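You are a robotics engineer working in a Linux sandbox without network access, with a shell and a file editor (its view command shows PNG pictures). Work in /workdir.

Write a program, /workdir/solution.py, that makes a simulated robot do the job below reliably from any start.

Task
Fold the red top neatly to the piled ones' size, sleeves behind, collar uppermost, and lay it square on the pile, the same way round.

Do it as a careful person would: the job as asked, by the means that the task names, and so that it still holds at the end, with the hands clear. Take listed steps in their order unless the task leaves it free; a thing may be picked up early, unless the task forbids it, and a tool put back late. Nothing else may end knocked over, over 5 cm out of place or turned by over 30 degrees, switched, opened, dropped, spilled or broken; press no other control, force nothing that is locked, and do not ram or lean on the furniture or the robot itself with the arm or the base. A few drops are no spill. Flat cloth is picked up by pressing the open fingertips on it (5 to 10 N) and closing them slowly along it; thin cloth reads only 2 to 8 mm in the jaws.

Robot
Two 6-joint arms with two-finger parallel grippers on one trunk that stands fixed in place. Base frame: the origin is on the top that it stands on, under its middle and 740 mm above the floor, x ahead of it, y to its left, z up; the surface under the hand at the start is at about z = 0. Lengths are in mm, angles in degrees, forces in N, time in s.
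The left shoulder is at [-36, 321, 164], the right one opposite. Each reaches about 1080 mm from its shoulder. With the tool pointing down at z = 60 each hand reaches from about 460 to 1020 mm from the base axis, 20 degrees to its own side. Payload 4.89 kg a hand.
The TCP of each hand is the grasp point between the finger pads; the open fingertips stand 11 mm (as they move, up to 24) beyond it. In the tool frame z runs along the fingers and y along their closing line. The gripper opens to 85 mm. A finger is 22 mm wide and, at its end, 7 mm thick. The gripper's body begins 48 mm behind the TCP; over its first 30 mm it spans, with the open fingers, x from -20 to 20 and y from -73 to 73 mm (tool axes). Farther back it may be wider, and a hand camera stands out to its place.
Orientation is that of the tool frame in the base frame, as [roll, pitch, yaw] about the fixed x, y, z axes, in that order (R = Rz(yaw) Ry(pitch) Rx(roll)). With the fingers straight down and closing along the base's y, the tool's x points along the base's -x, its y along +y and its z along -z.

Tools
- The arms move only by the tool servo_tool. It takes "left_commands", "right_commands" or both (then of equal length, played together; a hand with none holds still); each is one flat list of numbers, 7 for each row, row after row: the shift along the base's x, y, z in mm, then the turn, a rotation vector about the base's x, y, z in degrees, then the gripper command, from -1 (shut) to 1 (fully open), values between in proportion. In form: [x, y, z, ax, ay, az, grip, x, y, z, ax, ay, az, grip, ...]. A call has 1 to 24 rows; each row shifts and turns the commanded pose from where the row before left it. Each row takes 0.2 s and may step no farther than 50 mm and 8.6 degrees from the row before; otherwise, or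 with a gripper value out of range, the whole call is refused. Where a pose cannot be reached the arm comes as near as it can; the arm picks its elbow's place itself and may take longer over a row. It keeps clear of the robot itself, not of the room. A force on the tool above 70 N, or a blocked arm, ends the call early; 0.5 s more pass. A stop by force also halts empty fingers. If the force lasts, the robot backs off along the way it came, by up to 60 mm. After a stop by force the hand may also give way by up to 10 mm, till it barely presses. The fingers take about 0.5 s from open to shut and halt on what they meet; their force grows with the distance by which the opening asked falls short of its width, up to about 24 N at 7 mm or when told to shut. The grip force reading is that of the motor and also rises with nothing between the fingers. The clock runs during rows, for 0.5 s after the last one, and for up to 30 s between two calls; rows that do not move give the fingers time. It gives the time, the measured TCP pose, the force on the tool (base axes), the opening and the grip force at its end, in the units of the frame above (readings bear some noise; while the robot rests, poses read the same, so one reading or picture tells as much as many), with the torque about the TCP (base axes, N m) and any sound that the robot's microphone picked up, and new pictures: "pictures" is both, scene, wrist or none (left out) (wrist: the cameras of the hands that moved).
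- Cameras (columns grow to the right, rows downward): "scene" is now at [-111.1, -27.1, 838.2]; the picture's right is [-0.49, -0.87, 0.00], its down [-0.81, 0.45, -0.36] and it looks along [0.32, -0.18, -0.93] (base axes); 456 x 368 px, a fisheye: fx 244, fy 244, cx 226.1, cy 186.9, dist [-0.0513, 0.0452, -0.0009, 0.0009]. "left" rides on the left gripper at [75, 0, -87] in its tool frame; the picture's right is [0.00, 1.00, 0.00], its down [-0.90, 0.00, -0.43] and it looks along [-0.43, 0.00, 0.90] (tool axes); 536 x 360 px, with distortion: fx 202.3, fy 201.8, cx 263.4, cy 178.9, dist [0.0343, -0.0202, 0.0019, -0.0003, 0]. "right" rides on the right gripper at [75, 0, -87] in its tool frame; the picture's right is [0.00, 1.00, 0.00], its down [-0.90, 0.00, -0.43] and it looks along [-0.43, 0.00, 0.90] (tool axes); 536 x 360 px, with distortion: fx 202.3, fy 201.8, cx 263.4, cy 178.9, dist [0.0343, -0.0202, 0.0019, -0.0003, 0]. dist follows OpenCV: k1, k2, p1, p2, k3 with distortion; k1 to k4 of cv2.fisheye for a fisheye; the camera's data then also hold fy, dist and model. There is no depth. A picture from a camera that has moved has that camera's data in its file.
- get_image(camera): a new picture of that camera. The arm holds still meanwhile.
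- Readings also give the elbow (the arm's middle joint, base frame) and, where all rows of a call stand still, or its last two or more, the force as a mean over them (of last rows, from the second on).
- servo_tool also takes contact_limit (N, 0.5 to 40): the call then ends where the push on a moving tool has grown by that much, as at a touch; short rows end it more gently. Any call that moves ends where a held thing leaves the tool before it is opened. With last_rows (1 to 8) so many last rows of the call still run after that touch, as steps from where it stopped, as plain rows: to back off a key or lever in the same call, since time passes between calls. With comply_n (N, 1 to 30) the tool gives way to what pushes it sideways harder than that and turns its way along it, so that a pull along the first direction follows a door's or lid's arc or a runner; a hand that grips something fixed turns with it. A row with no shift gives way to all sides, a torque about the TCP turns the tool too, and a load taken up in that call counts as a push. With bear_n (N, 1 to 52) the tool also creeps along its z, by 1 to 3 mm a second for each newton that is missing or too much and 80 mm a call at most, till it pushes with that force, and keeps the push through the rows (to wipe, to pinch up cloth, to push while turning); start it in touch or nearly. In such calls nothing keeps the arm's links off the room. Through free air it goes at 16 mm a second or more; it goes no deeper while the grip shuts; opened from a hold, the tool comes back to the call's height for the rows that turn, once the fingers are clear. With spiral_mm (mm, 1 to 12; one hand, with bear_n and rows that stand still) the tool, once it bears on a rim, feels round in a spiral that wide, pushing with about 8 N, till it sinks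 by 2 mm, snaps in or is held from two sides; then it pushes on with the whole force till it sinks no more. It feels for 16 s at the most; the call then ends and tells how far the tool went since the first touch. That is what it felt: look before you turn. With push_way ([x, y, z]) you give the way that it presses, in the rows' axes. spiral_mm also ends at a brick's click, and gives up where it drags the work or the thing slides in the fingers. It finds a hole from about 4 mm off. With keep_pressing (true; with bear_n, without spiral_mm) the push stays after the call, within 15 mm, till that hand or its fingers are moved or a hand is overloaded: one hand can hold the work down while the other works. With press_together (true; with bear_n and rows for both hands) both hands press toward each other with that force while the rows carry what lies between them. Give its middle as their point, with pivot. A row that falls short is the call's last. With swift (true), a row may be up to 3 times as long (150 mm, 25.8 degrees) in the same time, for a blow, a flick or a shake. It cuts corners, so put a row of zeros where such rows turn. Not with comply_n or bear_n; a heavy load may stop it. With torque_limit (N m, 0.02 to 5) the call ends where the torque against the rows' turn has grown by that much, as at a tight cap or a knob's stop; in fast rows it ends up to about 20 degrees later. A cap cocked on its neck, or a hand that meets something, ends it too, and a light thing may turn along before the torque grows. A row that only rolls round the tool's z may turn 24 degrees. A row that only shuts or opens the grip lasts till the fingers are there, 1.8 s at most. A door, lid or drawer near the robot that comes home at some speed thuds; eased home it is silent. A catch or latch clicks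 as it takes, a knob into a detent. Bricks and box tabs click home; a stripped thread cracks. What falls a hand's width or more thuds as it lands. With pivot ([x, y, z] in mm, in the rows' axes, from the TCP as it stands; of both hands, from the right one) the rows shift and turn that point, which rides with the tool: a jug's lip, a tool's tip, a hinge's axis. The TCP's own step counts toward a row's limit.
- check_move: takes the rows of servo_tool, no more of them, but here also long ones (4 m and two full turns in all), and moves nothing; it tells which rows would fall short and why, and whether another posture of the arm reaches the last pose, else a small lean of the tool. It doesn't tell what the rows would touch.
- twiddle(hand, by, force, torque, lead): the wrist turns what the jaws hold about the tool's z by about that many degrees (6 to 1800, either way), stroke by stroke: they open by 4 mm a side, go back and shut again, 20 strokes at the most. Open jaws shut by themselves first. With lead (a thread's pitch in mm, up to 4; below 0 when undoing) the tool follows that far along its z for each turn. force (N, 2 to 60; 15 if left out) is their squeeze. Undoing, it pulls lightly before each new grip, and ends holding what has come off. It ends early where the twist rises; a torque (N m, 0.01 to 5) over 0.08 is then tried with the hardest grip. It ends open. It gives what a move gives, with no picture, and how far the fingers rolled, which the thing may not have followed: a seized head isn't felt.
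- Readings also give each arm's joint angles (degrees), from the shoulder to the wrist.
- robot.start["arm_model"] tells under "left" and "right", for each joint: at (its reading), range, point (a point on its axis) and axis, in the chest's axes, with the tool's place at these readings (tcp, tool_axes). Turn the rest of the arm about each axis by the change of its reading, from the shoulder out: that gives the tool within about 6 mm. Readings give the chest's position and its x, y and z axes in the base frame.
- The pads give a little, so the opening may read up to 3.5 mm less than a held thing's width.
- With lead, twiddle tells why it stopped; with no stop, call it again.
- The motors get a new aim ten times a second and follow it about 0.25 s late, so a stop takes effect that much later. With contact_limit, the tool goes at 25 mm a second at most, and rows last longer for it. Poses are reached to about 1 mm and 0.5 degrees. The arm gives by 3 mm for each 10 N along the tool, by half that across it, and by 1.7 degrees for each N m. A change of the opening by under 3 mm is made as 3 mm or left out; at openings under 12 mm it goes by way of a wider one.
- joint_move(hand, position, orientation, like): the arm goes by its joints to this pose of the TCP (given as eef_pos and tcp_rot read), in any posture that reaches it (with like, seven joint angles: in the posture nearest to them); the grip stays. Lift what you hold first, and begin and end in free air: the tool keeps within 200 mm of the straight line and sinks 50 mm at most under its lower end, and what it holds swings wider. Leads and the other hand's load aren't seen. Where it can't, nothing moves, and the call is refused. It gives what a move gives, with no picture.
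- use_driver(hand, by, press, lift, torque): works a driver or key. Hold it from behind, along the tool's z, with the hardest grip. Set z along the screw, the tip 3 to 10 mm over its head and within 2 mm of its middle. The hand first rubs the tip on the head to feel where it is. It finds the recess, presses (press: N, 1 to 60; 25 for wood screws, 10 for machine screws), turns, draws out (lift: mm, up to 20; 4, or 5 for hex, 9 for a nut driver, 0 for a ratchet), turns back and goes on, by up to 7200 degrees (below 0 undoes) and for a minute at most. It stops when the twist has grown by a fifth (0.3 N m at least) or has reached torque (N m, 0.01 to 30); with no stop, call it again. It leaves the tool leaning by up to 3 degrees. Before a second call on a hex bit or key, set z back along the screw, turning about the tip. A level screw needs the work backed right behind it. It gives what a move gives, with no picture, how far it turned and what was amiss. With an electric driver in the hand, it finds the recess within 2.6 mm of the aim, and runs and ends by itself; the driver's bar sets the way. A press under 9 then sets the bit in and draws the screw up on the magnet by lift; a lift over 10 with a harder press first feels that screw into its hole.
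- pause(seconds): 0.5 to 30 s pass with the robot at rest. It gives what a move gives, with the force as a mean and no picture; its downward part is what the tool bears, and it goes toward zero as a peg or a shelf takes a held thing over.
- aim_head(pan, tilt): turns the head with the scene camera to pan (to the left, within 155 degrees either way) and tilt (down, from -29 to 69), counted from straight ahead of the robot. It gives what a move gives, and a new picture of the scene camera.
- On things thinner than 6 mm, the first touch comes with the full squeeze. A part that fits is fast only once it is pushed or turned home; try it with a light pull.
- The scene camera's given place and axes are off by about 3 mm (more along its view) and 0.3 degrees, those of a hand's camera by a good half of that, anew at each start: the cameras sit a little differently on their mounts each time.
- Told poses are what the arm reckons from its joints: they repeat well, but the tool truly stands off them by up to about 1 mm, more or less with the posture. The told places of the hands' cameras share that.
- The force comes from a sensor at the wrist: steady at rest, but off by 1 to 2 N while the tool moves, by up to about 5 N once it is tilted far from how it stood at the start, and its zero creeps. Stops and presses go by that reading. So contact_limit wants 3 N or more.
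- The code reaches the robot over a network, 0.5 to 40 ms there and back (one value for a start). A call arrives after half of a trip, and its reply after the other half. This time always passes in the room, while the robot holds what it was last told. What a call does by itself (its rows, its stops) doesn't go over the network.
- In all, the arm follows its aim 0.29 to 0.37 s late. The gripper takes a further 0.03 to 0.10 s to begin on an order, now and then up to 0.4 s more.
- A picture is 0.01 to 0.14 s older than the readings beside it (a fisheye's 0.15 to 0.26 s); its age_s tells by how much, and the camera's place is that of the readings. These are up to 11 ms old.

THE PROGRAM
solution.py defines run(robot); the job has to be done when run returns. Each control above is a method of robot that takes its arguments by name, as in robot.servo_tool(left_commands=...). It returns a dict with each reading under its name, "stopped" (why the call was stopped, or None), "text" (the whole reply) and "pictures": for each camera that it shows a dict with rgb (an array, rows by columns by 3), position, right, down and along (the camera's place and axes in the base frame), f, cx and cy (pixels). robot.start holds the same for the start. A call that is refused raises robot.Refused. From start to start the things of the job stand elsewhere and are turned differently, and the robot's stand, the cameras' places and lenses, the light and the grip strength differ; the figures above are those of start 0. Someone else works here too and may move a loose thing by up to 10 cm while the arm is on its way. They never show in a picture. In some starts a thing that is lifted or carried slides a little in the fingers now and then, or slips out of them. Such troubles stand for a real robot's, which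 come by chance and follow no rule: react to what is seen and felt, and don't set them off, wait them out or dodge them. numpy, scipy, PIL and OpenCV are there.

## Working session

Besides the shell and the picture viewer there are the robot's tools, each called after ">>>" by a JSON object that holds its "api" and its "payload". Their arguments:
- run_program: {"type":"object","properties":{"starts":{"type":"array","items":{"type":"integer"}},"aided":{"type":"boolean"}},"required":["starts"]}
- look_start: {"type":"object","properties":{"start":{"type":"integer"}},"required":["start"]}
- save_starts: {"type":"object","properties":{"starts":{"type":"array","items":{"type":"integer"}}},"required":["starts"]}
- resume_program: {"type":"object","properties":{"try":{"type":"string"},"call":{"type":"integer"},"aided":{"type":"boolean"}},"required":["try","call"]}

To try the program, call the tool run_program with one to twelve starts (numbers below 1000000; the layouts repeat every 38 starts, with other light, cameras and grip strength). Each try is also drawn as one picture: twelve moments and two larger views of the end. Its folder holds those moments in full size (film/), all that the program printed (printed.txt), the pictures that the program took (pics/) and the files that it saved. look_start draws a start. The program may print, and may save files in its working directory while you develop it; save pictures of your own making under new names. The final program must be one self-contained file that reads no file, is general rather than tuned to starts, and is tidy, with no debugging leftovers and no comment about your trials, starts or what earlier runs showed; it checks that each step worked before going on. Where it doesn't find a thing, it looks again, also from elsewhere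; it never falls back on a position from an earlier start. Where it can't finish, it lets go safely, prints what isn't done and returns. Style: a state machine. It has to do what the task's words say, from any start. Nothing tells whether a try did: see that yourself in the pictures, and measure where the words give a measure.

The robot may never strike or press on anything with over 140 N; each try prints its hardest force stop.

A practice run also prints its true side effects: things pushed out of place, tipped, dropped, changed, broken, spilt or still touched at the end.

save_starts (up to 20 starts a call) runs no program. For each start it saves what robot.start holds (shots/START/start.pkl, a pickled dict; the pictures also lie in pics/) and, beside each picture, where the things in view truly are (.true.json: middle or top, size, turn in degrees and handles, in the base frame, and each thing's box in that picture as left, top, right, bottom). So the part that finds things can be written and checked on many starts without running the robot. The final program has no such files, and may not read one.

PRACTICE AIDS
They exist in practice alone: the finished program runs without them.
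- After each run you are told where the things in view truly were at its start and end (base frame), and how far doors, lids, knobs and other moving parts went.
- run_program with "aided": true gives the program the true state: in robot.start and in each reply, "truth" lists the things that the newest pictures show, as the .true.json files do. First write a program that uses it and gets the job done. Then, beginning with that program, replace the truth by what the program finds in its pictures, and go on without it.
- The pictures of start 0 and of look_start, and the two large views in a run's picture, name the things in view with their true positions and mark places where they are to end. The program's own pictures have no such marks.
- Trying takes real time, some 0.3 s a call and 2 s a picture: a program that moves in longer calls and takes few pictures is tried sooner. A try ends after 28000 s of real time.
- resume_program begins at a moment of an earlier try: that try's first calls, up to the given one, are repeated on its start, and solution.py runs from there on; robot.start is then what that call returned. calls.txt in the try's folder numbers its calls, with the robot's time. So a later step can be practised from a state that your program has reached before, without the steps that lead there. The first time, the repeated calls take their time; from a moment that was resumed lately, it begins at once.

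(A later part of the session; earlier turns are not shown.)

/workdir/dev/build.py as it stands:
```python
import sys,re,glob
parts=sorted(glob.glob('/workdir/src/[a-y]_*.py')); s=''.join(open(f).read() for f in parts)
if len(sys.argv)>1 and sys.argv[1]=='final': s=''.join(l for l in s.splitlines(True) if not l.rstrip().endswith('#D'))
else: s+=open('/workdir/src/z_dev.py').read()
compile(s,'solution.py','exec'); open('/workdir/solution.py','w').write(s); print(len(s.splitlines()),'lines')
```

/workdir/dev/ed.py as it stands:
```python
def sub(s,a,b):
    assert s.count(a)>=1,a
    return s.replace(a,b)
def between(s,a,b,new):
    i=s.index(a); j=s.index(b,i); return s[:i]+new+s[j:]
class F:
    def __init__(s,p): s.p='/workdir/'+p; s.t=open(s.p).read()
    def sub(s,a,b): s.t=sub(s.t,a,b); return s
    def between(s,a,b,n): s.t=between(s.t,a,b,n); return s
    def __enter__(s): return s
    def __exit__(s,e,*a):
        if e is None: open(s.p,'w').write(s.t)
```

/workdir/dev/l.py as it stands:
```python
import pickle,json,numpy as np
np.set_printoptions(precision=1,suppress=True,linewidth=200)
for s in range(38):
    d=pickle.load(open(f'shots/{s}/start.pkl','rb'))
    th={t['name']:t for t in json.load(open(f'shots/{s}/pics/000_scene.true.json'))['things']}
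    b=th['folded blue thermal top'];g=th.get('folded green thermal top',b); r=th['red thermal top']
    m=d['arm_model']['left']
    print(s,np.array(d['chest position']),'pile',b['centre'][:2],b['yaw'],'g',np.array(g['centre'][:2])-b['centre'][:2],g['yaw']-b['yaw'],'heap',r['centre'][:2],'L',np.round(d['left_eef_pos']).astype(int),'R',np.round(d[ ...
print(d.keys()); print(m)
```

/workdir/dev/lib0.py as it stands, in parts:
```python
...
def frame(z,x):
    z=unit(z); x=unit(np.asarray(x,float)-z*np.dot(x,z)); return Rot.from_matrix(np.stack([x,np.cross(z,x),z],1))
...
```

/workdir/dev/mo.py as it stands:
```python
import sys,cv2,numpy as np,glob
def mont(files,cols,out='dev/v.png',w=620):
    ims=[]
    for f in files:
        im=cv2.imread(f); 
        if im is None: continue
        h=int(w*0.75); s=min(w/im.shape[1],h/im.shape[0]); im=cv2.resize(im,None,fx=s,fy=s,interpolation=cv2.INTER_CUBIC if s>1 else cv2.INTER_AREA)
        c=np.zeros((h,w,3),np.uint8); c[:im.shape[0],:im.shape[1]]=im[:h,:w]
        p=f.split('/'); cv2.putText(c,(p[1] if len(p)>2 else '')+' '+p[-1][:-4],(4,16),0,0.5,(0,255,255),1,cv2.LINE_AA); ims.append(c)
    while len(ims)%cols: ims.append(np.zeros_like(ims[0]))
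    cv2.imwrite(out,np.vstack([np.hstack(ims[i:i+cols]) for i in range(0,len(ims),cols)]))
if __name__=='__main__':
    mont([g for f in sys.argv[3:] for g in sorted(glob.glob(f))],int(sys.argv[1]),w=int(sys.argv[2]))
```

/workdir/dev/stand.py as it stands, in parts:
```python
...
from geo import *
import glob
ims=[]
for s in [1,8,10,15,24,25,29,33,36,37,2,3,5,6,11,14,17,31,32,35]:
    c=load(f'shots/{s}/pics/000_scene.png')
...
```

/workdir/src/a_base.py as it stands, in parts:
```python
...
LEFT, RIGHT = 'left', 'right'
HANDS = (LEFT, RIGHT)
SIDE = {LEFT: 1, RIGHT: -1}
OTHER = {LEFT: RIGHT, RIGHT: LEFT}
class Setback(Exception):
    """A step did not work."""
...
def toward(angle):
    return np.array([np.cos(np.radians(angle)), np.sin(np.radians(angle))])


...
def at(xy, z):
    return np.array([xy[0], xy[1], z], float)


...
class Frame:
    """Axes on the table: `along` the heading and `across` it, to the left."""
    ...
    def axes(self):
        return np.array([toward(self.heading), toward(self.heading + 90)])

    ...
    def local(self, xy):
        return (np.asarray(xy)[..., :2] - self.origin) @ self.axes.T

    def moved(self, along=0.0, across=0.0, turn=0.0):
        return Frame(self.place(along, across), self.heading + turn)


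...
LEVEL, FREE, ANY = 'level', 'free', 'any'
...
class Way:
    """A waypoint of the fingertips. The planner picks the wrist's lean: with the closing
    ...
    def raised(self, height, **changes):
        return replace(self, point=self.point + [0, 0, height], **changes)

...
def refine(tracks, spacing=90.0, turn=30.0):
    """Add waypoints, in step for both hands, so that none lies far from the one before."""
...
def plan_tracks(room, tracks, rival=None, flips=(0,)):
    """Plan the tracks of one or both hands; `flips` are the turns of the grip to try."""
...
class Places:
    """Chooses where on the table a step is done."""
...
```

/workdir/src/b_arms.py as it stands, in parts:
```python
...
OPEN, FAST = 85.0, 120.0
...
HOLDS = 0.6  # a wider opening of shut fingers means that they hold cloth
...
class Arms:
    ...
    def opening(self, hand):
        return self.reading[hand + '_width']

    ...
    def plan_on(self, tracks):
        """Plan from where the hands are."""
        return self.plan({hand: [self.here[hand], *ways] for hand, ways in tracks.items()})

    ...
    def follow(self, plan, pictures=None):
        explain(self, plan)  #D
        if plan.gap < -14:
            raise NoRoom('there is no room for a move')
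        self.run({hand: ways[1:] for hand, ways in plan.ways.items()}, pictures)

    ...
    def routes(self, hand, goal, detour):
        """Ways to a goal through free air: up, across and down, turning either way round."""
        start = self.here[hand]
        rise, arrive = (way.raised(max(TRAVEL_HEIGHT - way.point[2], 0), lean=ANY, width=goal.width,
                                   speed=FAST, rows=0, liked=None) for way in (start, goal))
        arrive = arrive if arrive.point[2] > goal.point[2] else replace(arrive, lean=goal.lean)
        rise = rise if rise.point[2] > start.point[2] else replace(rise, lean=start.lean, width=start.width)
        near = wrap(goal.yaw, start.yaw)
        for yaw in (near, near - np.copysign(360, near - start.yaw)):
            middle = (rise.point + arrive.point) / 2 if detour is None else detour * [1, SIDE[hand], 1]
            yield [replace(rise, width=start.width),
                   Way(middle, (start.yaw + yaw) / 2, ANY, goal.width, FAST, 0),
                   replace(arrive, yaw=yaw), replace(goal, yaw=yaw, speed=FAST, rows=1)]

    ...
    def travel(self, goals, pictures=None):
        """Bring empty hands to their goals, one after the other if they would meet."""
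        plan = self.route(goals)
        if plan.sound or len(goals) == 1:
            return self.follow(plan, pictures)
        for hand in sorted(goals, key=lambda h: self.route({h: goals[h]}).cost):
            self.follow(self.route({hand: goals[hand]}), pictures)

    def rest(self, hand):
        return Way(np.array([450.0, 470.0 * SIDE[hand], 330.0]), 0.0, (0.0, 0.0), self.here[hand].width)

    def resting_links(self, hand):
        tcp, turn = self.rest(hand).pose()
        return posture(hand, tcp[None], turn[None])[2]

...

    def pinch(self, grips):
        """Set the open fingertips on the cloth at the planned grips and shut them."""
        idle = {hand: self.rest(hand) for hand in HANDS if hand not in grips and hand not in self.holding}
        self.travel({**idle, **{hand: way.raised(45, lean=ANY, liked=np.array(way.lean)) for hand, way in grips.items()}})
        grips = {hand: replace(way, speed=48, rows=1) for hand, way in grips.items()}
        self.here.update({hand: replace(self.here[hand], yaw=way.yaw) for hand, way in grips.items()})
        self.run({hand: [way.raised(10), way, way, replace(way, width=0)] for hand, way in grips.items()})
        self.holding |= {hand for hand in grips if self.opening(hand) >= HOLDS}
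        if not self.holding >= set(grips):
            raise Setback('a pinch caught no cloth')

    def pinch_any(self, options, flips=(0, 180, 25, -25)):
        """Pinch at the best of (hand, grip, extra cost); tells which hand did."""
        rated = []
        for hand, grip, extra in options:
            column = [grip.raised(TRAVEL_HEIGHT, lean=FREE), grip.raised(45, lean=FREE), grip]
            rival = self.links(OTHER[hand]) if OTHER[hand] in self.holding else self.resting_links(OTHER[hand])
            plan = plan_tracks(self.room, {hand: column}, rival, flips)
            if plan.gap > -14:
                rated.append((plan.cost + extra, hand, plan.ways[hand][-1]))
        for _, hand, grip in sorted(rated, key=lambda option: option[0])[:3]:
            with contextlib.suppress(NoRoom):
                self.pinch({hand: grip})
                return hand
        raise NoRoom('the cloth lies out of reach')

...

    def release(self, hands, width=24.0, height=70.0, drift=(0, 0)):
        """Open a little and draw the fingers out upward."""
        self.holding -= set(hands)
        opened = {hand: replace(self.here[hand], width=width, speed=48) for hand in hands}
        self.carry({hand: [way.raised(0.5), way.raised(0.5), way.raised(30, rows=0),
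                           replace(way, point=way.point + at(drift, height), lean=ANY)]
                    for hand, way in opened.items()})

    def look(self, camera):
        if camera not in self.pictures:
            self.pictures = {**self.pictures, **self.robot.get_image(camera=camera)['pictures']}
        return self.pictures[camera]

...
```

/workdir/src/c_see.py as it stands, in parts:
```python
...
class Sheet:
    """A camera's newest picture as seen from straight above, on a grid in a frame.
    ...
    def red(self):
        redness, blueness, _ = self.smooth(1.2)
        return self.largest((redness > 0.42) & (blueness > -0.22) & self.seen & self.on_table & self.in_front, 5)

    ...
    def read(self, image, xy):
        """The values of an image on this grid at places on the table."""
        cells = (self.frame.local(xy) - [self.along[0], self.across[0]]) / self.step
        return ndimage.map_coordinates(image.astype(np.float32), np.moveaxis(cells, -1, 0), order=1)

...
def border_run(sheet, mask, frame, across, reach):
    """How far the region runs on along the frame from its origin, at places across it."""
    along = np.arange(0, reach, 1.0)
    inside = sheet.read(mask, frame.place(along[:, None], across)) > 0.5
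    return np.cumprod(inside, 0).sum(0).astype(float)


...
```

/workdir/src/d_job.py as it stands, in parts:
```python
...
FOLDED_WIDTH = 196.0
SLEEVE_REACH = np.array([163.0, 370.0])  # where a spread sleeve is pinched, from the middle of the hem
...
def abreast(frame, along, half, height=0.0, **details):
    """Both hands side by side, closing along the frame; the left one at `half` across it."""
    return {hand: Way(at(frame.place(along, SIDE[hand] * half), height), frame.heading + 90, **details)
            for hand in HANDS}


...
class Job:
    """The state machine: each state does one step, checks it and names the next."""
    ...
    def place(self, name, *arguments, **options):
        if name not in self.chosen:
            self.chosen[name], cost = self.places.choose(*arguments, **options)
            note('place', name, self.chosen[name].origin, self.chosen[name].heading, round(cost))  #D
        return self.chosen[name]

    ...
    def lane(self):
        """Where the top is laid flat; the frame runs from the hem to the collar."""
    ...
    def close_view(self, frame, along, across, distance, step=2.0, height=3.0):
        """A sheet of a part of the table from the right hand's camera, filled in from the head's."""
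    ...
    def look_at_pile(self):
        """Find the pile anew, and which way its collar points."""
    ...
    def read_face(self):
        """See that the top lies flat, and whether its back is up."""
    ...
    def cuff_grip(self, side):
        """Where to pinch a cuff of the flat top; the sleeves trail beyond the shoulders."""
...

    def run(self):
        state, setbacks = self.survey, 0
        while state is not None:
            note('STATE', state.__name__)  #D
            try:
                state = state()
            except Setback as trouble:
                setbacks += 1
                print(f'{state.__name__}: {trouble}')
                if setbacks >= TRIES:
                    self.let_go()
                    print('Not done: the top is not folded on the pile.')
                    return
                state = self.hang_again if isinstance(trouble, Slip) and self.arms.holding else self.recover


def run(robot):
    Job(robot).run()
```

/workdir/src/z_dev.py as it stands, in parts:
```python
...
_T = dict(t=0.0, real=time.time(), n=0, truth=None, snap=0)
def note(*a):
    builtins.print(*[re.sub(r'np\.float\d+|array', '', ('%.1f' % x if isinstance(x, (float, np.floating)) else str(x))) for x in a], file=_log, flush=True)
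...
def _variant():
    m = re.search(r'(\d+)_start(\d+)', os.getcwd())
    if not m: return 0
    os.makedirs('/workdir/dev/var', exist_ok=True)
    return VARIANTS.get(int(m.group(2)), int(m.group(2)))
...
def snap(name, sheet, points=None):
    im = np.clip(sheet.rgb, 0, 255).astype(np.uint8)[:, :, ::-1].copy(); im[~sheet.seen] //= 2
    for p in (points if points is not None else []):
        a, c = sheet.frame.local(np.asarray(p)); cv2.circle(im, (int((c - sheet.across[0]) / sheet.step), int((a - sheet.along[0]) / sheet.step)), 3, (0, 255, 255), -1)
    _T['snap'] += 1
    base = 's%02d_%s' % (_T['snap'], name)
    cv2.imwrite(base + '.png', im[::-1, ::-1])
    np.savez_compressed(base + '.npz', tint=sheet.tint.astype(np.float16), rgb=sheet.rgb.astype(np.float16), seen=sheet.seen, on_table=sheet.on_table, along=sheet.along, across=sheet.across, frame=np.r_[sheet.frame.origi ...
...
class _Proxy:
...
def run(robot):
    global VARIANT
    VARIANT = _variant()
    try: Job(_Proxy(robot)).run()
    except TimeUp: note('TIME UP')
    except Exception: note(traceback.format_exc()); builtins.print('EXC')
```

```bash
cd /workdir; cp -r src dev/src_015; cat > /tmp/e.py <<'EOF'
exec(open('/workdir/dev/ed.py').read())
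with F('src/b_arms.py') as f:
    f.sub("replace(arrive, yaw=yaw), replace(goal, yaw=yaw, speed=FAST, rows=1)]",
          "replace(arrive, yaw=yaw), replace(goal, yaw=yaw, speed=FAST if goal.point[2] > 80 else 50, rows=1)]")
    f.between("    def pinch(self, grips):", "    def pinch_any(", '''    def pinch(self, grips, shut=None):
        """Set the open fingertips on the cloth at the planned grips and shut them, there or at `shut`."""
        idle = {hand: self.rest(hand) for hand in HANDS if hand not in grips and hand not in self.holding}
        self.travel({**idle, **{hand: way.raised(24) for hand, way in grips.items()}})
        paths = {}
        for hand, way in grips.items():
            way = replace(way, speed=48, rows=1)
            self.here[hand] = replace(self.here[hand], yaw=way.yaw)
            shift = shut[hand] - way.point if shut else np.zeros(3)
            stages = ((0, 1), (0, 1), (0.5, 1), (1, 0.5), (1, 0)) if shut else ((0, 1), (0, 1), (0, 1), (0, 0))
            paths[hand] = [replace(way, point=way.point + moved * shift, width=share * way.width) for moved, share in stages]
        self.run(paths)
        self.holding |= {hand for hand in grips if self.opening(hand) >= HOLDS}
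        if not self.holding >= set(grips):
            raise Setback('a pinch caught no cloth')

''')
    f.between("    def release(self", "    def look(self", '''    def release(self, hands, width=24.0, height=70.0, drift=(0, 0)):
        """Open a little and draw the fingers out upward."""
        self.holding -= set(hands)
        opened = {hand: replace(self.here[hand], width=width, speed=48, liked=np.array(self.here[hand].lean))
                  for hand in hands}
        plan = self.plan_on({hand: [way.raised(0.5), way.raised(0.5),
                                    replace(way, point=way.point + at(0.7 * np.array(drift), 30), lean=ANY, rows=0),
                                    replace(way, point=way.point + at(drift, height), lean=ANY, liked=None)]
                             for hand, way in opened.items()})
        self.run({hand: ways[1:] for hand, ways in plan.ways.items()})

''')
with F('src/z_dev.py') as f:
    f.between("def run(robot):", "    except TimeUp", '''import pickle
def keep(job, state):
    d = {k: v for k, v in job.__dict__.items() if k not in ('arms', 'view')}
    pickle.dump((d, job.arms.here, job.arms.holding, state.__name__), open('job_%03d_%s.pkl' % (_T['n'] + _T.get('n0', 0), state.__name__), 'wb'))
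def load(job, path):
    class U(pickle.Unpickler):
        def find_class(s, m, n): return globals()[n] if n in globals() and isinstance(globals()[n], type) else super().find_class(m, n)
    d, here, holding, name = U(open(path, 'rb')).load()
    job.__dict__.update(d); job.arms.room = job.room; job.arms.holding = holding
    for h in HANDS: job.arms.here[h] = here[h]
    return getattr(job, name)
def keep(job, state):
    def plain(v):
        if isinstance(v, (Frame, Edge, Pile, Room, Way)): return (type(v).__name__, {k: plain(x) for k, x in v.__dict__.items()}, 0, 0, 0)
        if isinstance(v, dict): return {k: plain(x) for k, x in v.items()}
        if isinstance(v, list): return [plain(x) for x in v]
        return v
    d = {k: v for k, v in job.__dict__.items() if k not in ('arms', 'view', 'places')}
    pickle.dump(plain([d, job.arms.here, job.arms.holding, state.__name__]), open('job_%06.1f_%s.pkl' % (_T['t'], state.__name__), 'wb'))
def load(job, path):
    def rich(v):
        if isinstance(v, tuple) and len(v) == 5 and isinstance(v[0], str): return globals()[v[0]](**rich(v[1]))
        if isinstance(v, dict): return {k: rich(x) for k, x in v.items()}
        if isinstance(v, list): return [rich(x) for x in v]
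        return v
    d, job.arms.here, job.arms.holding, name = rich(pickle.load(open(path, 'rb')))
    job.__dict__.update(d); job.arms.room = job.room; job.places = Places(job.room)
    return getattr(job, name)
def shots(job, name, frame, height, size=130):
    sheet = job.close_view(frame, (-size, size), (-size - 1, size + 1), 2.3 * size, 1.0, height); snap(name, sheet); return sheet
def run(robot):
    global VARIANT
    VARIANT = _variant()
    try:
        job = Job(_Proxy(robot))
        if robot.start['time_s'] > 5:
            _T['t'] = robot.start['time_s']; globals()['LIMIT'] = 1e9
            exec(open('/workdir/dev/exp.py').read(), globals()); experiment(job)
        else: job.run()
''')
    f.between("def keep(job, state):\n    d = {k: v for k, v in job.__dict__.items() if k not in ('arms', 'view')}", "def keep(job, state):\n    def plain", "")
with F('src/d_job.py') as f:
    f.sub("""    def run(self):
        state, setbacks = self.survey, 0
        while state is not None:
            note('STATE', state.__name__)  #D
""", """    def run(self):
        state, setbacks = self.survey, 0
        while state is not None:
            note('STATE', state.__name__); keep(self, state)  #D
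""")
EOF
python3 /tmp/e.py; cat > dev/exp.py <<'EOF'
def go(job, state):
    note('STATE', state.__name__); keep(job, state); return state()

def sleeves(self, end=(45, -15)):
    arms, body = self.arms, self.body
    for side in (-1, 1):
        start = self.cuff_grip(side)
        options = []
        for hand, high in itertools.product(HANDS, (90, 190)):
            across = np.sqrt((SLEEVE_REACH[1] - FOLDED_WIDTH / 2) ** 2 - high ** 2) - FOLDED_WIDTH / 2 - 12
            steps = ((body.local(start.point)[0] - 50, 125, 130, 15, 60), (320, 30, 215, 70, 60),
                     (205, 74 - across, high / 2 + 130, 115, 50), (SLEEVE_REACH[0] - 5, -across, high, 125, 35),
                     (85, -across / 2, high / 2 + 25, 150, 40), (*end, 20, 165, 40))
            ways = [Way(at(body.place(along, side * off), height), start.yaw - side * turn, speed=speed, rows=0)
                    for along, off, height, turn, speed in steps]
            ways[3].rows = 1
            plan = plan_tracks(self.room, refine({hand: [start, *ways]}), arms.resting_links(OTHER[hand]), (0, 180))
            options.append((plan.cost + high / 3, hand, plan))
        _, hand, plan = min(options, key=lambda option: option[0])
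        arms.pinch({hand: plan.ways[hand][0]})
        arms.follow(plan)
        arms.release([hand], 50)

def strip(self, name='strip'):
    sheet = self.close_view(self.body, (20, 420), (-130, 130), 330, 1.5); mask = sheet.red(); snap(name, sheet)
    alongs = np.arange(0, 421, 20.0)
    sides = np.array([border_run(sheet, mask, self.body.moved(turn=90 * side), -side * alongs, 200) for side in (1, -1)])
    note('sides', sides)
    acr = np.arange(-100, 101, 10.0)
    tops = 300 + border_run(sheet, mask, self.body.moved(300), acr, 160)
    hems = 100 - border_run(sheet, mask, self.body.moved(100, turn=180), -acr, 160)
    note('tops', tops); note('hems', hems)
    return sheet, mask, alongs, sides, acr, tops, hems

def turn_in(self, side, along, edge, bite=24, half=98):
    arms, body = self.arms, self.body
    yaw = body.heading
    grip = Way(at(body.place(along, side * (edge - bite + 20)), 0.5), yaw, LEVEL, 40)
    flap = edge - bite - half
    shut = at(body.place(along, side * (edge - bite)), 0.5)
    ways = [Way(at(body.place(along, side * (half + a * flap)), h), yaw, speed=25, rows=0)
            for a, h in ((0.6, 0.8 * flap + 8), (-0.3, flap + 12), (-1.0, 14))]
    ways[-1].liked = -side * 20 * body.axes[1]
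    options = []
    for hand in HANDS:
        plan = plan_tracks(self.room, refine({hand: [grip, *ways]}), arms.resting_links(OTHER[hand]), (0, 180))
        options.append((plan.cost, hand, plan))
    _, hand, plan = min(options, key=lambda option: option[0])
    arms.pinch({hand: plan.ways[hand][0]}, {hand: shut})
    arms.follow(plan)
    arms.release([hand], 22, drift=-side * 30 * body.axes[1])

def experiment(job):
    go(job, job.survey); job.look_at_pile(); job.places = Places(job.room); job.side = 1
    job.chosen['lane'] = Frame(np.array([100., 240.]), -52.5)
    go(job, job.read_face)
    sleeves(job)
    sheet, mask, alongs, sides, acr, tops, hems = strip(job)
    keep(job, job.lay_on_pile)
    for k, side in enumerate((1, -1)):
        along = hems[10 + 9 * side] + 25
        turn_in(job, side, along, border_run(sheet, mask, job.body.moved(turn=90 * side), np.array([-side * along]), 200)[0])
    strip(job)
    keep(job, job.lay_on_pile)
EOF
python3 dev/build.py
```

```text
1599 lines
```

>>> {"api": "resume_program", "payload": {"try": "015_start3", "call": 31, "aided": true}}

```text
start 3: the program ran to its end; ended at 130 s after 23 calls; force stops 0; side effects: none; picture: runs/016_start3/film.png
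truly, at the start (base frame, mm): red thermal top middle [220.0, -11.0, 27.0], its own corners (two of the hem, then the upper outer ends) [[277.0, -89.0, 2.0], [126.0, 83.0, 4.0], [205.0, 39.0, 1.0], [237.0, -17.0, 1.0]], the middle of its top edge [130.0, -13.0, 2.0], 16% lying open; folded blue thermal top middle [461.0, -234.0, 39.0], turned 108.0 degrees; folded green thermal top middle [464.0, -245.0, 13.0], turned 106.0 degrees
truly, at the end (base frame, mm): red thermal top middle [191.0, 110.0, 11.0], its own corners (two of the hem, then the upper outer ends) [[77.0, 209.0, 14.0], [140.0, 231.0, 8.0], [267.0, 4.0, 12.0], [316.0, 10.0, 26.0]], the middle of its top edge [293.0, -83.0, 2.0], 44% lying open; folded blue thermal top middle [461.0, -234.0, 39.0], turned 108.0 degrees
```

```bash
cd /workdir; cut -c1-200 runs/016_start3/log.txt | grep -v "^      T\|seam" | tail -45; python3 dev/mo.py 4 470 runs/016_start3/s0[2-9]*.png
```

```text
STATE survey
#1 servo8 t=71.0 r=614 [450. 471. 354.] w24.6 f[-1. -1. -1.] [ 450. -470.  354.] w24.2 f[ 0.  0. -0.]
#2 aim_h0 t=72.0 r=617 [449. 471. 354.] w24.6 f[-0. -1. -1.] [ 450. -470.  354.] w24.2 f[ 0.  0. -0.]
spindle [-175.  305.] {'left': 150.0, 'right': 150.0}
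#3 servo3 t=73.6 r=622 [449. 471. 354.] w24.6 f[-1. -0. -0.] [ 459. -238.  222.] w85.0 f[-0. -0. -0.]
pile Pile(frame=Frame(origin=([ 461., -240.]), heading=(194.58535653625447)), length=(198.2489669340277), width=(182.18719261489565), height=50.0) 34.4
STATE read_face
#4 servo3 t=76.2 r=626 [449. 470. 354.] w24.6 f[-2. -0. -1.] [253.  41. 334.] w85.0 f[ 0. -0. -0.]
hem (([104., 233.]), -55, 278, (0.8))
neck [312. -89.] -56.4 misfit 5.9 reach 384.1
#5 servo5 t=78.1 r=632 [449. 470. 354.] w24.6 f[-1. -0. -1.] [297. -65. 104.] w85.0 f[-0. -0.  0.]
front -5.5 misfit 6.3 TRUE 1.0
cuff -1 [ 457. -117.] [ 482. -111.] 177.6
#6 servo8 t=82.2 r=636 [ 235. -184.   45.] w64.4 f[-1. -1. -0.] [ 450. -470.  340.] w85.0 f[-0.  0. -0.]
#7 servo4 t=84.3 r=646 [ 234. -184.   28.] w7.4 f[-1. -0. -0.] [ 450. -470.  340.] w85.0 f[-0.  0. -0.]
#8 servo22 t=89.4 r=688 [127. 226.  47.] w6.6 f[-0. -1. -1.] [ 450. -470.  340.] w85.0 f[-0.  0. -0.]
#9 servo4 t=90.8 r=700 [126. 226. 115.] w50.3 f[-0. -1. -1.] [ 450. -470.  340.] w85.0 f[-0.  0. -0.]
cuff 1 [493. 196.] [519. 193.] -170.2
#10 servo10 t=94.2 r=704 [518. -48.  44.] w64.0 f[-1. -1.  0.] [ 450. -470.  341.] w85.0 f[-0.  0. -0.]
#11 servo4 t=96.3 r=717 [518. -48.  26.] w5.5 f[-0. -0. -1.] [ 450. -470.  341.] w85.0 f[-0.  1.  0.]
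#12 servo22 t=101.4 r=770 [101. 209.  47.] w4.7 f[-0. -1. -1.] [ 450. -470.  341.] w85.0 f[-0.  0. -0.]
#13 servo4 t=103.5 r=786 [100. 210. 117.] w49.9 f[ 0. -1. -1.] [ 450. -470.  341.] w85.0 f[-0.  1.  0.]
#14 servo11 t=107.6 r=793 [448. 470. 352.] w49.9 f[-1. -1. -1.] [240.  74. 246.] w85.0 f[ 0. -0. -0.]
sides [[  0.   0. 140. 140. 143. 144. 147. 147. 141. 134. 128. 113. 102.  99.  99.  96.  95.  95.  96.  84.  64.   0.]
 [  0.   0. 145. 138. 131. 126. 121. 116. 109. 107. 101.  97.  91.  86.  80.  76.  73.  74.  68.  65.   6.   0.]]
tops [300. 300. 300. 353. 412. 411. 402. 399. 399. 399. 401. 402. 404. 411. 414. 407. 403. 396. 387. 371. 300.]
hems [28. 26. 25. 23. 22. 20. 20. 19. 15. 23. 22. 12. 11. 21. 23. 22. 22. 20. 20. 20. 19.]
#15 servo12 t=112.1 r=797 [229. 289.  50.] w40.6 f[-1.  0. -0.] [ 451. -470.  340.] w85.0 f[-0.  0. -0.]
#16 servo5 t=114.2 r=807 [213. 278.  29.] w2.3 f[ 1. -0.  4.] [ 451. -470.  340.] w85.0 f[ 0.  0. -0.]
#17 servo3 t=116.3 r=822 [180. 258.  41.] w2.3 f[ 0. -1.  0.] [ 451. -470.  340.] w85.0 f[-0.  0. -0.]
#18 servo4 t=117.8 r=830 [155. 242. 112.] w22.2 f[ 0. -2.  0.] [ 451. -470.  340.] w85.0 f[-0.  0. -0.]
#19 servo11 t=120.9 r=837 [ -2. 140.  48.] w40.6 f[ 0. -1. -1.] [ 451. -470.  340.] w85.0 f[-0. -0. -0.]
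#20 servo5 t=122.8 r=853 [ 15. 150.  28.] w2.3 f[-2. -2.  6.] [ 451. -470.  340.] w85.0 f[-0. -0. -0.]
#21 servo3 t=124.1 r=866 [ 55. 173.  40.] w2.3 f[-0. -1. -0.] [ 451. -470.  340.] w85.0 f[-0. -0. -0.]
#22 servo4 t=125.6 r=877 [ 78. 187. 111.] w22.2 f[ 0. -1. -1.] [ 451. -470.  340.] w85.0 f[-0.  0. -0.]
#23 servo11 t=129.6 r=889 [449. 471. 354.] w22.2 f[-2. -1. -1.] [239.  74. 246.] w85.0 f[-0.  0. -0.]
sides [[  0.   0. 125. 131. 135. 140. 141. 141. 137. 134. 128. 112. 103.  99.  99.  96.  95.  95.  95.  84.  64.   0.]
 [  0.   0. 112. 119. 124. 125. 124. 118. 110. 107. 101.  97.  91.  86.  80.  76.  74.  74.  67.  65.   3.   0.]]
tops [300. 300. 300. 353. 411. 411. 402. 399. 399. 399. 401. 402. 404. 411. 414. 405. 402. 396. 386. 370. 300.]
hems [28. 23. 25. 23. 23. 23. 22. 16. 16. 23. 21. 11. 13. 21. 22. 20. 19. 19. 20. 17. 14.]
```

View /workdir/dev/v.png

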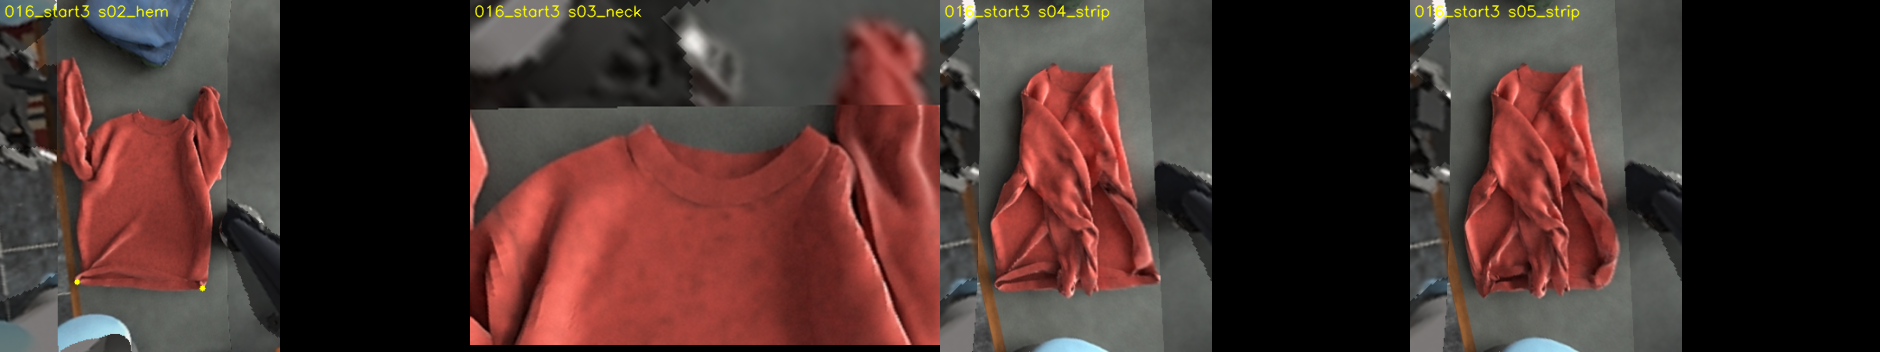

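```bash
cd /workdir; ls runs/016_start3/*.pkl; cat > /tmp/e.py <<'EOF'
exec(open('/workdir/dev/ed.py').read())
with F('src/z_dev.py') as f:
    f.sub("def load(job, path):", "def load(job, path, poses=True):")
    f.sub("d, job.arms.here, job.arms.holding, name = rich(pickle.load(open(path, 'rb')))",
          "import glob\n    d, here, job.arms.holding, name = rich(pickle.load(open(sorted(glob.glob('/workdir/runs/' + path))[-1], 'rb')))\n    if poses: job.arms.here = here")
with F('dev/exp.py') as f:
    f.sub("end=(45, -15)", "end=(80, -25)")
    f.between("def turn_in(", "def experiment", '''def pair(frame, points, heights, yaw, **k):
    first = LEFT if toward(frame.heading) @ toward(80) < 0 else RIGHT
    return {hand: Way(at(frame.place(*p), h), yaw, **k) for hand, p, h in zip((first, OTHER[first]), points, heights)}

def turn_in(self, side, alongs, edges, bite=22, half=96, over=12):
    arms, body = self.arms, self.body
    alongs, edges = np.array(alongs, float), np.array(edges, float)
    def pose(across, heights, spread=0, **k):
        return pair(body, np.c_[alongs + [-spread, spread], side * across], heights + np.zeros(2), body.heading, **k)
    grips = pose(edges - bite + 18, 0.5, lean=LEVEL, width=36)
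    shut = {h: w.point for h, w in pose(edges - bite, 0.5).items()}
    flap = edges - bite - half
    moves = [pose(half + 0.6 * flap - over / 4, 0.8 * flap + 14, 3, speed=25, rows=0),
             pose(half - 0.3 * flap - over, flap + 20, 4, speed=25, rows=0),
             pose(half - flap - over, 12, 4, speed=25, rows=0, liked=-side * 35 * body.axes[1])]
    plan = arms.plan({h: [grips[h], *[m[h] for m in moves]] for h in HANDS}, (0, 180))
    note('turn in', plan.cost, plan.gap, [w[-1].lean for w in plan.ways.values()])
    arms.pinch({h: w[0] for h, w in plan.ways.items()}, shut)
    arms.follow(plan)
    arms.release(HANDS, 22, drift=-side * 40 * body.axes[1])

def half_fold(self, acr, tops, hems, half=64, bite=24, beyond=10):
    arms, body = self.arms, self.body
    top = {h: np.interp(self.side * SIDE[h] * half, acr, tops) for h in HANDS}
    hem = np.median(hems)
    start = np.mean(list(top.values())) - bite
    grips = {h: abreast(body, top[h] - bite + 20, self.side * half, 0.5, lean=LEVEL, width=40)[h] for h in HANDS}
    shut = {h: abreast(body, top[h] - bite, self.side * half, 0.5)[h].point for h in HANDS}
    end = hem - beyond + bite + 6
    moves = [abreast(body, start + t * (end - start), self.side * (half + 2), z, speed=35, rows=0, liked=-p * body.axes[0] if p else None)
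             for t, z, p in ((.08, 50, 0), (.3, 130, 0), (.55, 155, 0), (.85, 85, 0), (1, 26, 35))]
    plan = arms.plan({h: [grips[h], *[m[h] for m in moves]] for h in HANDS}, (0, 180))
    note('half', plan.cost, plan.gap, [w[-1].lean for w in plan.ways.values()])
    arms.pinch({h: w[0] for h, w in plan.ways.items()}, shut)
    arms.follow(plan)
    arms.release(HANDS, 25, drift=-50 * body.axes[0])

''')
    f.t = f.t[:f.t.index("def experiment")] + '''def experiment(job):
    load(job, '016_start3/job*read_face.pkl', False)
    go(job, job.read_face)
    sheet = job.view; mask = sheet.red(); body = job.body
    for side in (1, -1):
        hem = 100 - border_run(sheet, mask, body.moved(100, turn=180), np.array([-side * 115.]), 160)[0]
        alongs = np.array([hem + 20, 200])
        edges = border_run(sheet, mask, body.moved(turn=90 * side), -side * alongs, 200); note('edges', alongs, edges)
        turn_in(job, side, alongs, edges)
    job.view = strip(job)[0]
    job.view = job.close_view(job.lane(), (0, 500), (-170, 170), 420); snap('view', job.view)
    keep(job, job.fold_sleeves)
    sleeves(job)
    sheet, mask, alongs, sides, acr, tops, hems = strip(job)
    keep(job, job.lay_on_pile)
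    half_fold(job, acr, tops, hems)
    shots(job, 'package', body.moved(110), 15)
    keep(job, job.lay_on_pile)
'''
EOF
python3 /tmp/e.py; python3 dev/build.py
```

```text
runs/016_start3/job_0068.3_survey.pkl
runs/016_start3/job_0073.6_read_face.pkl
runs/016_start3/job_0107.6_lay_on_pile.pkl
runs/016_start3/job_0129.6_lay_on_pile.pkl
1601 lines
```

>>> {"api": "resume_program", "payload": {"try": "015_start3", "call": 31, "aided": true}}

```text
start 3: the program ran to its end; ended at 89 s after 7 calls; force stops 0; side effects: thermal top is still touched; picture: runs/017_start3/film.png
truly, at the start (base frame, mm): red thermal top middle [220.0, -11.0, 27.0], its own corners (two of the hem, then the upper outer ends) [[277.0, -89.0, 2.0], [126.0, 83.0, 4.0], [205.0, 39.0, 1.0], [237.0, -17.0, 1.0]], the middle of its top edge [130.0, -13.0, 2.0], 16% lying open; folded blue thermal top middle [461.0, -234.0, 39.0], turned 108.0 degrees; folded green thermal top middle [464.0, -245.0, 13.0], turned 106.0 degrees
truly, at the end (base frame, mm): red thermal top middle [234.0, 30.0, 9.0], its own corners (two of the hem, then the upper outer ends) [[522.0, 1.0, 7.0], [216.0, -194.0, 4.0], [147.0, -73.0, 1.0], [372.0, 52.0, 1.0]], the middle of its top edge [292.0, -84.0, 2.0], 62% lying open; star knob middle [-184.0, 113.0, 12.0], turned 135.0 degrees; brush stand middle [-177.0, 304.0, 66.0], turned 135.0 degrees; dust guard middle [-263.0, 175.0, 46.0], turned 135.0 degrees; clamp disc middle [-325.0, 255.0, 6.0], turned 135.0 degrees; folded blue thermal top middle [461.0, -234.0, 39.0], turned 108.0 degrees; folded green thermal top middle [464.0, -245.0, 13.0], turned 106.0 degrees
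EXC
```

```bash
cd /workdir; cut -c1-200 runs/017_start3/log.txt | grep -v "^      T\|seam" | tail -55; python3 dev/mo.py 4 470 runs/017_start3/s0[3-9]*.png
```

```text
STATE read_face
#1 servo8 t=71.1 r=15 [450. 470. 355.] w24.6 f[-0. -1. -1.] [253.  42. 333.] w85.0 f[-0.  0. -0.]
hem (([104., 232.]), -55, 279, (0.9))
neck [312. -90.] -56.7 misfit 5.8 reach 383.4
#2 servo5 t=73.1 r=19 [450. 470. 355.] w24.6 f[-1. -1. -1.] [296. -65. 104.] w85.0 f[ 0.  0. -0.]
front 1.3 misfit 6.3 TRUE 1.0
edges [ 38. 200.] [144. 149.]
turn in 9.6 17.3 [([ -8., -26.]), ([-11., -20.])]
#3 servo5 t=75.3 r=21 [228. 296.  50.] w36.3 f[ 0. -0. -0.] [321. 164.  50.] w35.9 f[-0.  1. -1.]
#4 servo5 t=82.2 r=72 [215. 286.  29.] w2.7 f[-1. -1.  4.] [306. 154.  28.] w2.3 f[-0.  1.  3.]
#5 servo6 t=84.1 r=89 [150. 251.  39.] w2.3 f[-0. -1.  2.] [238. 108.  38.] w2.3 f[-1.  2.  0.]
#6 servo4 t=85.6 r=100 [117. 230. 112.] w22.2 f[ 0. -0.  0.] [207.  87. 110.] w22.2 f[-0.  1. -1.]
edges [ 49. 200.] [147. 147.]
turn in 306.9 -19.7 [([30.,  0.]), ([ 4., -6.])]
#7 servo4 t=88.9 r=108 [ -6. 138.  49.] w36.3 f[-0. -0.  0.] [208.  86. 111.] w22.2 f[-0.  1. -1.]
  plan 475 -36 -35.6 fingers-foot right 15 16 [75. 13. 24.] [ 35. -55.] [ 29.  24. 161. 176. 155.  80.]
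Traceback (most recent call last):
  File "solution.py", line 1598, in run
    exec(open('/workdir/dev/exp.py').read(), globals()); experiment(job)
                                                         ~~~~~~~~~~^^^^^
  File "<string>", line 80, in experiment
  File "<string>", line 52, in turn_in
  File "solution.py", line 635, in pinch
    self.travel({**idle, **{hand: way.raised(24) for hand, way in grips.items()}})
    ~~~~~~~~~~~^^^^^^^^^^^^^^^^^^^^^^^^^^^^^^^^^^^^^^^^^^^^^^^^^^^^^^^^^^^^^^^^^^^
  File "solution.py", line 610, in travel
    self.follow(self.route({hand: goals[hand]}), pictures)
    ~~~~~~~~~~~^^^^^^^^^^^^^^^^^^^^^^^^^^^^^^^^^^^^^^^^^^^
  File "solution.py", line 566, in follow
    raise NoRoom('there is no room for a move')
<run_path>.NoRoom: there is no room for a move
Traceback (most recent call last):
  File "/workdir/dev/mo.py", line 13, in <module>
    mont([g for f in sys.argv[3:] for g in sorted(glob.glob(f))],int(sys.argv[1]),w=int(sys.argv[2]))
    ~~~~^^^^^^^^^^^^^^^^^^^^^^^^^^^^^^^^^^^^^^^^^^^^^^^^^^^^^^^^^^^^^^^^^^^^^^^^^^^^^^^^^^^^^^^^^^^^^
  File "/workdir/dev/mo.py", line 11, in mont
    cv2.imwrite(out,np.vstack([np.hstack(ims[i:i+cols]) for i in range(0,len(ims),cols)]))
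                    ~~~~~~~~~^^^^^^^^^^^^^^^^^^^^^^^^^^^^^^^^^^^^^^^^^^^^^^^^^^^^^^^^^^^^
ValueError: need at least one array to concatenate
```

View /workdir/dev/v.png

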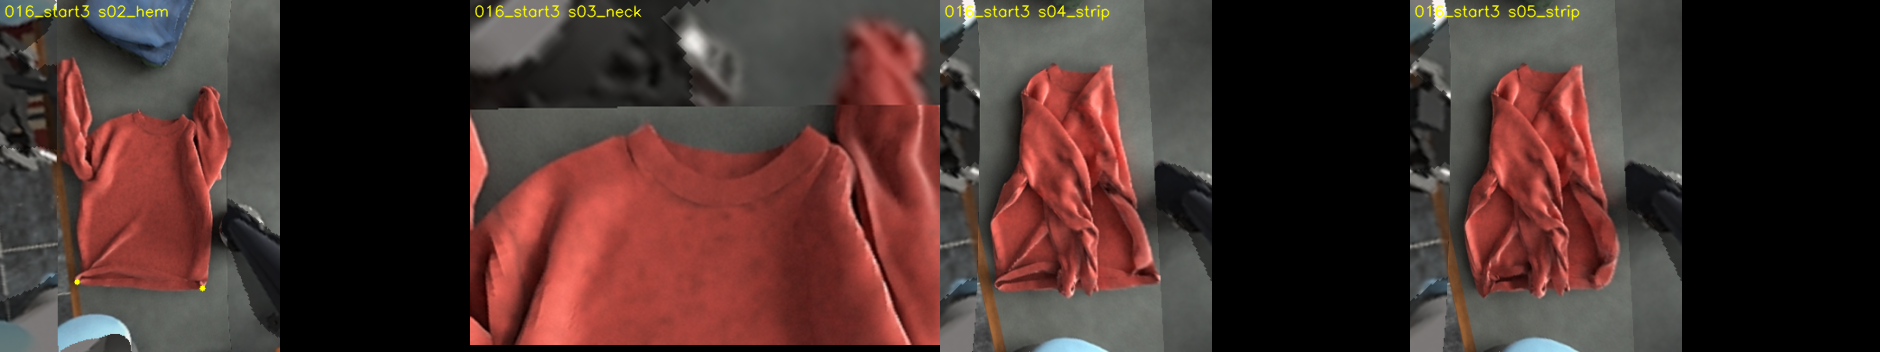

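```bash
cd /workdir; cat > /tmp/e.py <<'EOF'
exec(open('/workdir/dev/ed.py').read())
with F('dev/exp.py') as f:
    f.between("def turn_in(", "def half_fold", '''def part(plan, first, last):
    return replace(plan, ways={h: w[first:last] for h, w in plan.ways.items()})

def fold_side(self, side, along, edge, bite=22, half=96, over=12, end=(85, -20)):
    arms, body = self.arms, self.body
    low = LEFT if body.axes[0] @ toward(80) < 0 else RIGHT; top = OTHER[low]
    start = self.cuff_grip(side)
    def way(along, across, height, yaw, **k): return Way(at(body.place(along, side * across), height), yaw, **{'speed': 48, 'rows': 0, **k})
    flap = edge - bite - half
    inward = -side * body.axes[1]
    grip = way(along, edge - bite + 18, 0.5, body.heading, lean=LEVEL, width=36)
    shut = way(along, edge - bite, 0.5, body.heading)
    down = way(along - 10, half - flap - over, 12, body.heading, liked=30 * inward)
    corner = [grip, shut.raised(8), shut.raised(14), way(along - 8, half - 0.2 * flap, flap + 25, body.heading), replace(down, rows=1),
              replace(down, width=22, rows=1), replace(down, width=22, point=down.point + at(25 * inward, 32), lean=ANY),
              replace(down, width=22, point=down.point + at(40 * inward, 110), lean=ANY, liked=None)]
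    rest = arms.rest(low).point
    corner += [Way(corner[-1].point + f * (rest - corner[-1].point), body.heading, ANY, 22, 48, 0) for f in (0.45, 0.6, 0.7)]
    options = []
    for high in (90, 190):
        across = np.sqrt((SLEEVE_REACH[1] - half) ** 2 - high ** 2) - half - 12
        steps = ((body.local(start.point)[0] - 50, 135, 130, 15, 60), (320, 50, 215, 70, 60),
                 (225, 74 - across, high / 2 + 130, 110, 50), (SLEEVE_REACH[0] + 15, -across, high, 120, 30),
                 (SLEEVE_REACH[0] + 15, -across, high, 120, 30), (SLEEVE_REACH[0] + 15, 5 - across, high, 120, 30), (SLEEVE_REACH[0] + 10, 10 - across, high, 120, 48),
                 (SLEEVE_REACH[0] - 5, 15 - across, high, 125, 90),
                 (105, -across / 2, high / 2 + 25, 150, 40), (*end, 20, 165, 40))
        cuff = [start] + [way(a, off, height, start.yaw - side * turn, speed=speed) for a, off, height, turn, speed in steps]
        tracks = {top: cuff, low: [replace(c, speed=w.speed) for c, w in zip(corner, cuff)]}
        for k in (4, 5): cuff[k].rows = 1
        plan = arms.plan(tracks, (0, 180))
        options.append((plan.cost + high / 3, plan))
        note('side', side, high, plan.cost, plan.gap)
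    plan = min(options, key=lambda option: option[0])[1]
    arms.pinch({h: w[0] for h, w in plan.ways.items()}, {low: shut.point, top: start.point})
    k = next(i for i, w in enumerate(plan.ways[low]) if i and w.width > 0)
    arms.follow(part(plan, 0, k), 'scene')
    snap('pull', Sheet(arms, 'scene', body, (-60, 560), (-260, 260), 2, 3))
    arms.holding.discard(low)
    arms.follow(part(plan, k - 1, None))
    arms.release([top], 50)

''')
    f.between("        alongs = np.array([hem + 20, 200])", "    sheet, mask, alongs", '''        edge = border_run(sheet, mask, body.moved(turn=90 * side), np.array([-side * (hem + 20)]), 200)[0]; note('edges', hem, edge)
        fold_side(job, side, hem + 20, edge)
''')
EOF
python3 /tmp/e.py; tail -16 dev/exp.py; python3 dev/build.py
```

```text
    arms.follow(plan)
    arms.release(HANDS, 25, drift=-50 * body.axes[0])

def experiment(job):
    load(job, '016_start3/job*read_face.pkl', False)
    go(job, job.read_face)
    sheet = job.view; mask = sheet.red(); body = job.body
    for side in (1, -1):
        hem = 100 - border_run(sheet, mask, body.moved(100, turn=180), np.array([-side * 115.]), 160)[0]
        edge = border_run(sheet, mask, body.moved(turn=90 * side), np.array([-side * (hem + 20)]), 200)[0]; note('edges', hem, edge)
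        fold_side(job, side, hem + 20, edge)
    sheet, mask, alongs, sides, acr, tops, hems = strip(job)
    keep(job, job.lay_on_pile)
    half_fold(job, acr, tops, hems)
    shots(job, 'package', body.moved(110), 15)
    keep(job, job.lay_on_pile)
1601 lines
```

>>> {"api": "resume_program", "payload": {"try": "015_start3", "call": 31, "aided": true}}

```text
start 3: the program ran to its end; ended at 123 s after 18 calls; force stops 0; side effects: none; picture: runs/018_start3/film.png
truly, at the start (base frame, mm): red thermal top middle [220.0, -11.0, 27.0], its own corners (two of the hem, then the upper outer ends) [[277.0, -89.0, 2.0], [126.0, 83.0, 4.0], [205.0, 39.0, 1.0], [237.0, -17.0, 1.0]], the middle of its top edge [130.0, -13.0, 2.0], 16% lying open; folded blue thermal top middle [461.0, -234.0, 39.0], turned 108.0 degrees; folded green thermal top middle [464.0, -245.0, 13.0], turned 106.0 degrees
truly, at the end (base frame, mm): red thermal top middle [162.0, 156.0, 18.0], its own corners (two of the hem, then the upper outer ends) [[96.0, 165.0, 8.0], [166.0, 203.0, 5.0], [135.0, 133.0, 24.0], [181.0, 199.0, 17.0]], the middle of its top edge [99.0, 218.0, 19.0], 21% lying open; brush stand middle [-177.0, 304.0, 66.0], turned 135.0 degrees; star knob middle [-184.0, 113.0, 12.0], turned 135.0 degrees; dust guard middle [-263.0, 175.0, 46.0], turned 135.0 degrees; clamp disc middle [-325.0, 255.0, 6.0], turned 135.0 degrees
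EXC
```

```bash
cd /workdir; cut -c1-200 runs/018_start3/log.txt | grep -v "^      T\|seam" | tail -45; python3 dev/mo.py 4 470 runs/018_start3/s0[3-9]*.png
```

```text
#7 servo4 t=88.6 r=113 [352. 399. 293.] w21.4 f[-2. -1. -1.] [126. 168. 117.] w49.9 f[-0.  1. -1.]
edges 29.0 146.0
cuff -1 [ 457. -116.] [ 482. -111.] 177.7
side -1 90 24.3 12.9
side -1 190 35.1 12.9
  plan 84 0 -0.0 fingers/shoulder right 1 10 [117. 177. 115.] [ 26. -20.] [ 57.  15. 112. 129. 123.  90.]
#8 servo11 t=92.3 r=119 [ -4. 140.  48.] w35.9 f[-1. -1.  0.] [ 236. -185.   44.] w64.4 f[ 0. -0.  0.]
#9 servo5 t=99.2 r=185 [ 12. 149.  28.] w2.0 f[-1. -1.  7.] [ 236. -185.   26.] w6.6 f[ 0. -0.  1.]
#10 servo17 t=103.3 r=232 [ 71. 191.  39.] w1.6 f[-1. -1. -2.] [313. 193. 115.] w4.7 f[-0. -0. -0.]
#11 servo12 t=106.4 r=263 [348. 389. 294.] w21.4 f[ 0.  0. -1.] [158. 188.  46.] w4.7 f[-0.  1. -1.]
#12 servo4 t=107.9 r=273 [347. 389. 294.] w21.4 f[ 0. -0. -1.] [156. 187. 114.] w50.3 f[-0.  2. -1.]
  plan 89 -1 -0.5 fingers/shoulder right 1 7 [151. 199. 115.] [ 15. -52.] [ 52.  21. 130. 191. 131. -38.]
#13 servo6 t=110.0 r=279 [450. 470. 355.] w21.4 f[-1. -1. -1.] [208.  74. 243.] w85.0 f[ 0.  0. -0.]
sides [[  0.  41.  92.  93.  95.  95.  93.  95.  99. 107. 111. 110. 108. 102. 101. 100.  96.  94.  96.  92.  75.   0.]
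 [  0.  97. 104. 101. 107. 104. 101. 101. 101. 100.  95.  90.  86.  83.  80.  74.  76.  74.  80.  82.  20.   0.]]
tops [300. 300. 300. 408. 413. 402. 401. 400. 400. 402. 402. 405. 408. 415. 417. 410. 408. 403. 396. 382. 300.]
hems [ 26.   8.  11.  11.  14.  16.  17.  17.  19.  19.  19.  19.  19.  19.  19.  13.   7.   7.   8.  36. 100.]
half 34.9 12.5 [([  8., -13.]), ([ 11., -20.])]
#14 servo9 t=113.3 r=285 [359. -44.  48.] w39.8 f[-1. -0. -0.] [ 254. -119.   48.] w40.2 f[-0.  0. -0.]
#15 servo5 t=115.2 r=300 [350. -29.  26.] w2.0 f[-0. -2.  5.] [ 244. -103.   27.] w2.0 f[ 1. -1.  6.]
#16 servo14 t=118.6 r=327 [167. 258.  51.] w2.0 f[-0. -2. -0.] [ 58. 184.  49.] w2.0 f[-0.  1.  0.]
#17 servo6 t=120.5 r=337 [139. 292. 126.] w25.0 f[ 0. -2. -0.] [ 35. 215. 122.] w25.0 f[-0.  2. -1.]
  plan 158 1 0.8 shoulder/body left 7 9 [450. 470. 330.] [0. 0.] [-27. -17. 103.  86.  90. -27.]
#18 servo10 t=123.0 r=343 [166. 309. 166.] w25.0 f[ 0. -1.  1.] [ 34. 215. 123.] w25.0 f[-0.  2. -1.] left hand out of reach, approached as far as the arm can: row 2 (row 2: the arm would meet the oth
ASTRAY left 376 [450. 470. 330.] [0. 0.]
Traceback (most recent call last):
  File "solution.py", line 1598, in run
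    exec(open('/workdir/dev/exp.py').read(), globals()); experiment(job)
                                                         ~~~~~~~~~~^^^^^
  File "<string>", line 107, in experiment
  File "solution.py", line 1590, in shots
    sheet = job.close_view(frame, (-size, size), (-size - 1, size + 1), 2.3 * size, 1.0, height); snap(name, sheet); return sheet
  File "solution.py", line 1111, in close_view
    arms.travel({RIGHT: goal, LEFT: arms.rest(LEFT)}, 'both')
    ~~~~~~~~~~~^^^^^^^^^^^^^^^^^^^^^^^^^^^^^^^^^^^^^^^^^^^^^^
  File "solution.py", line 610, in travel
    self.follow(self.route({hand: goals[hand]}), pictures)
    ~~~~~~~~~~~^^^^^^^^^^^^^^^^^^^^^^^^^^^^^^^^^^^^^^^^^^^
  File "solution.py", line 567, in follow
    self.run({hand: ways[1:] for hand, ways in plan.ways.items()}, pictures)
    ~~~~~~~~^^^^^^^^^^^^^^^^^^^^^^^^^^^^^^^^^^^^^^^^^^^^^^^^^^^^^^^^^^^^^^^^
  File "solution.py", line 561, in run
    raise Setback(f'a move was stopped: {stopped}')
<run_path>.Setback: a move was stopped: the arm fell short
```

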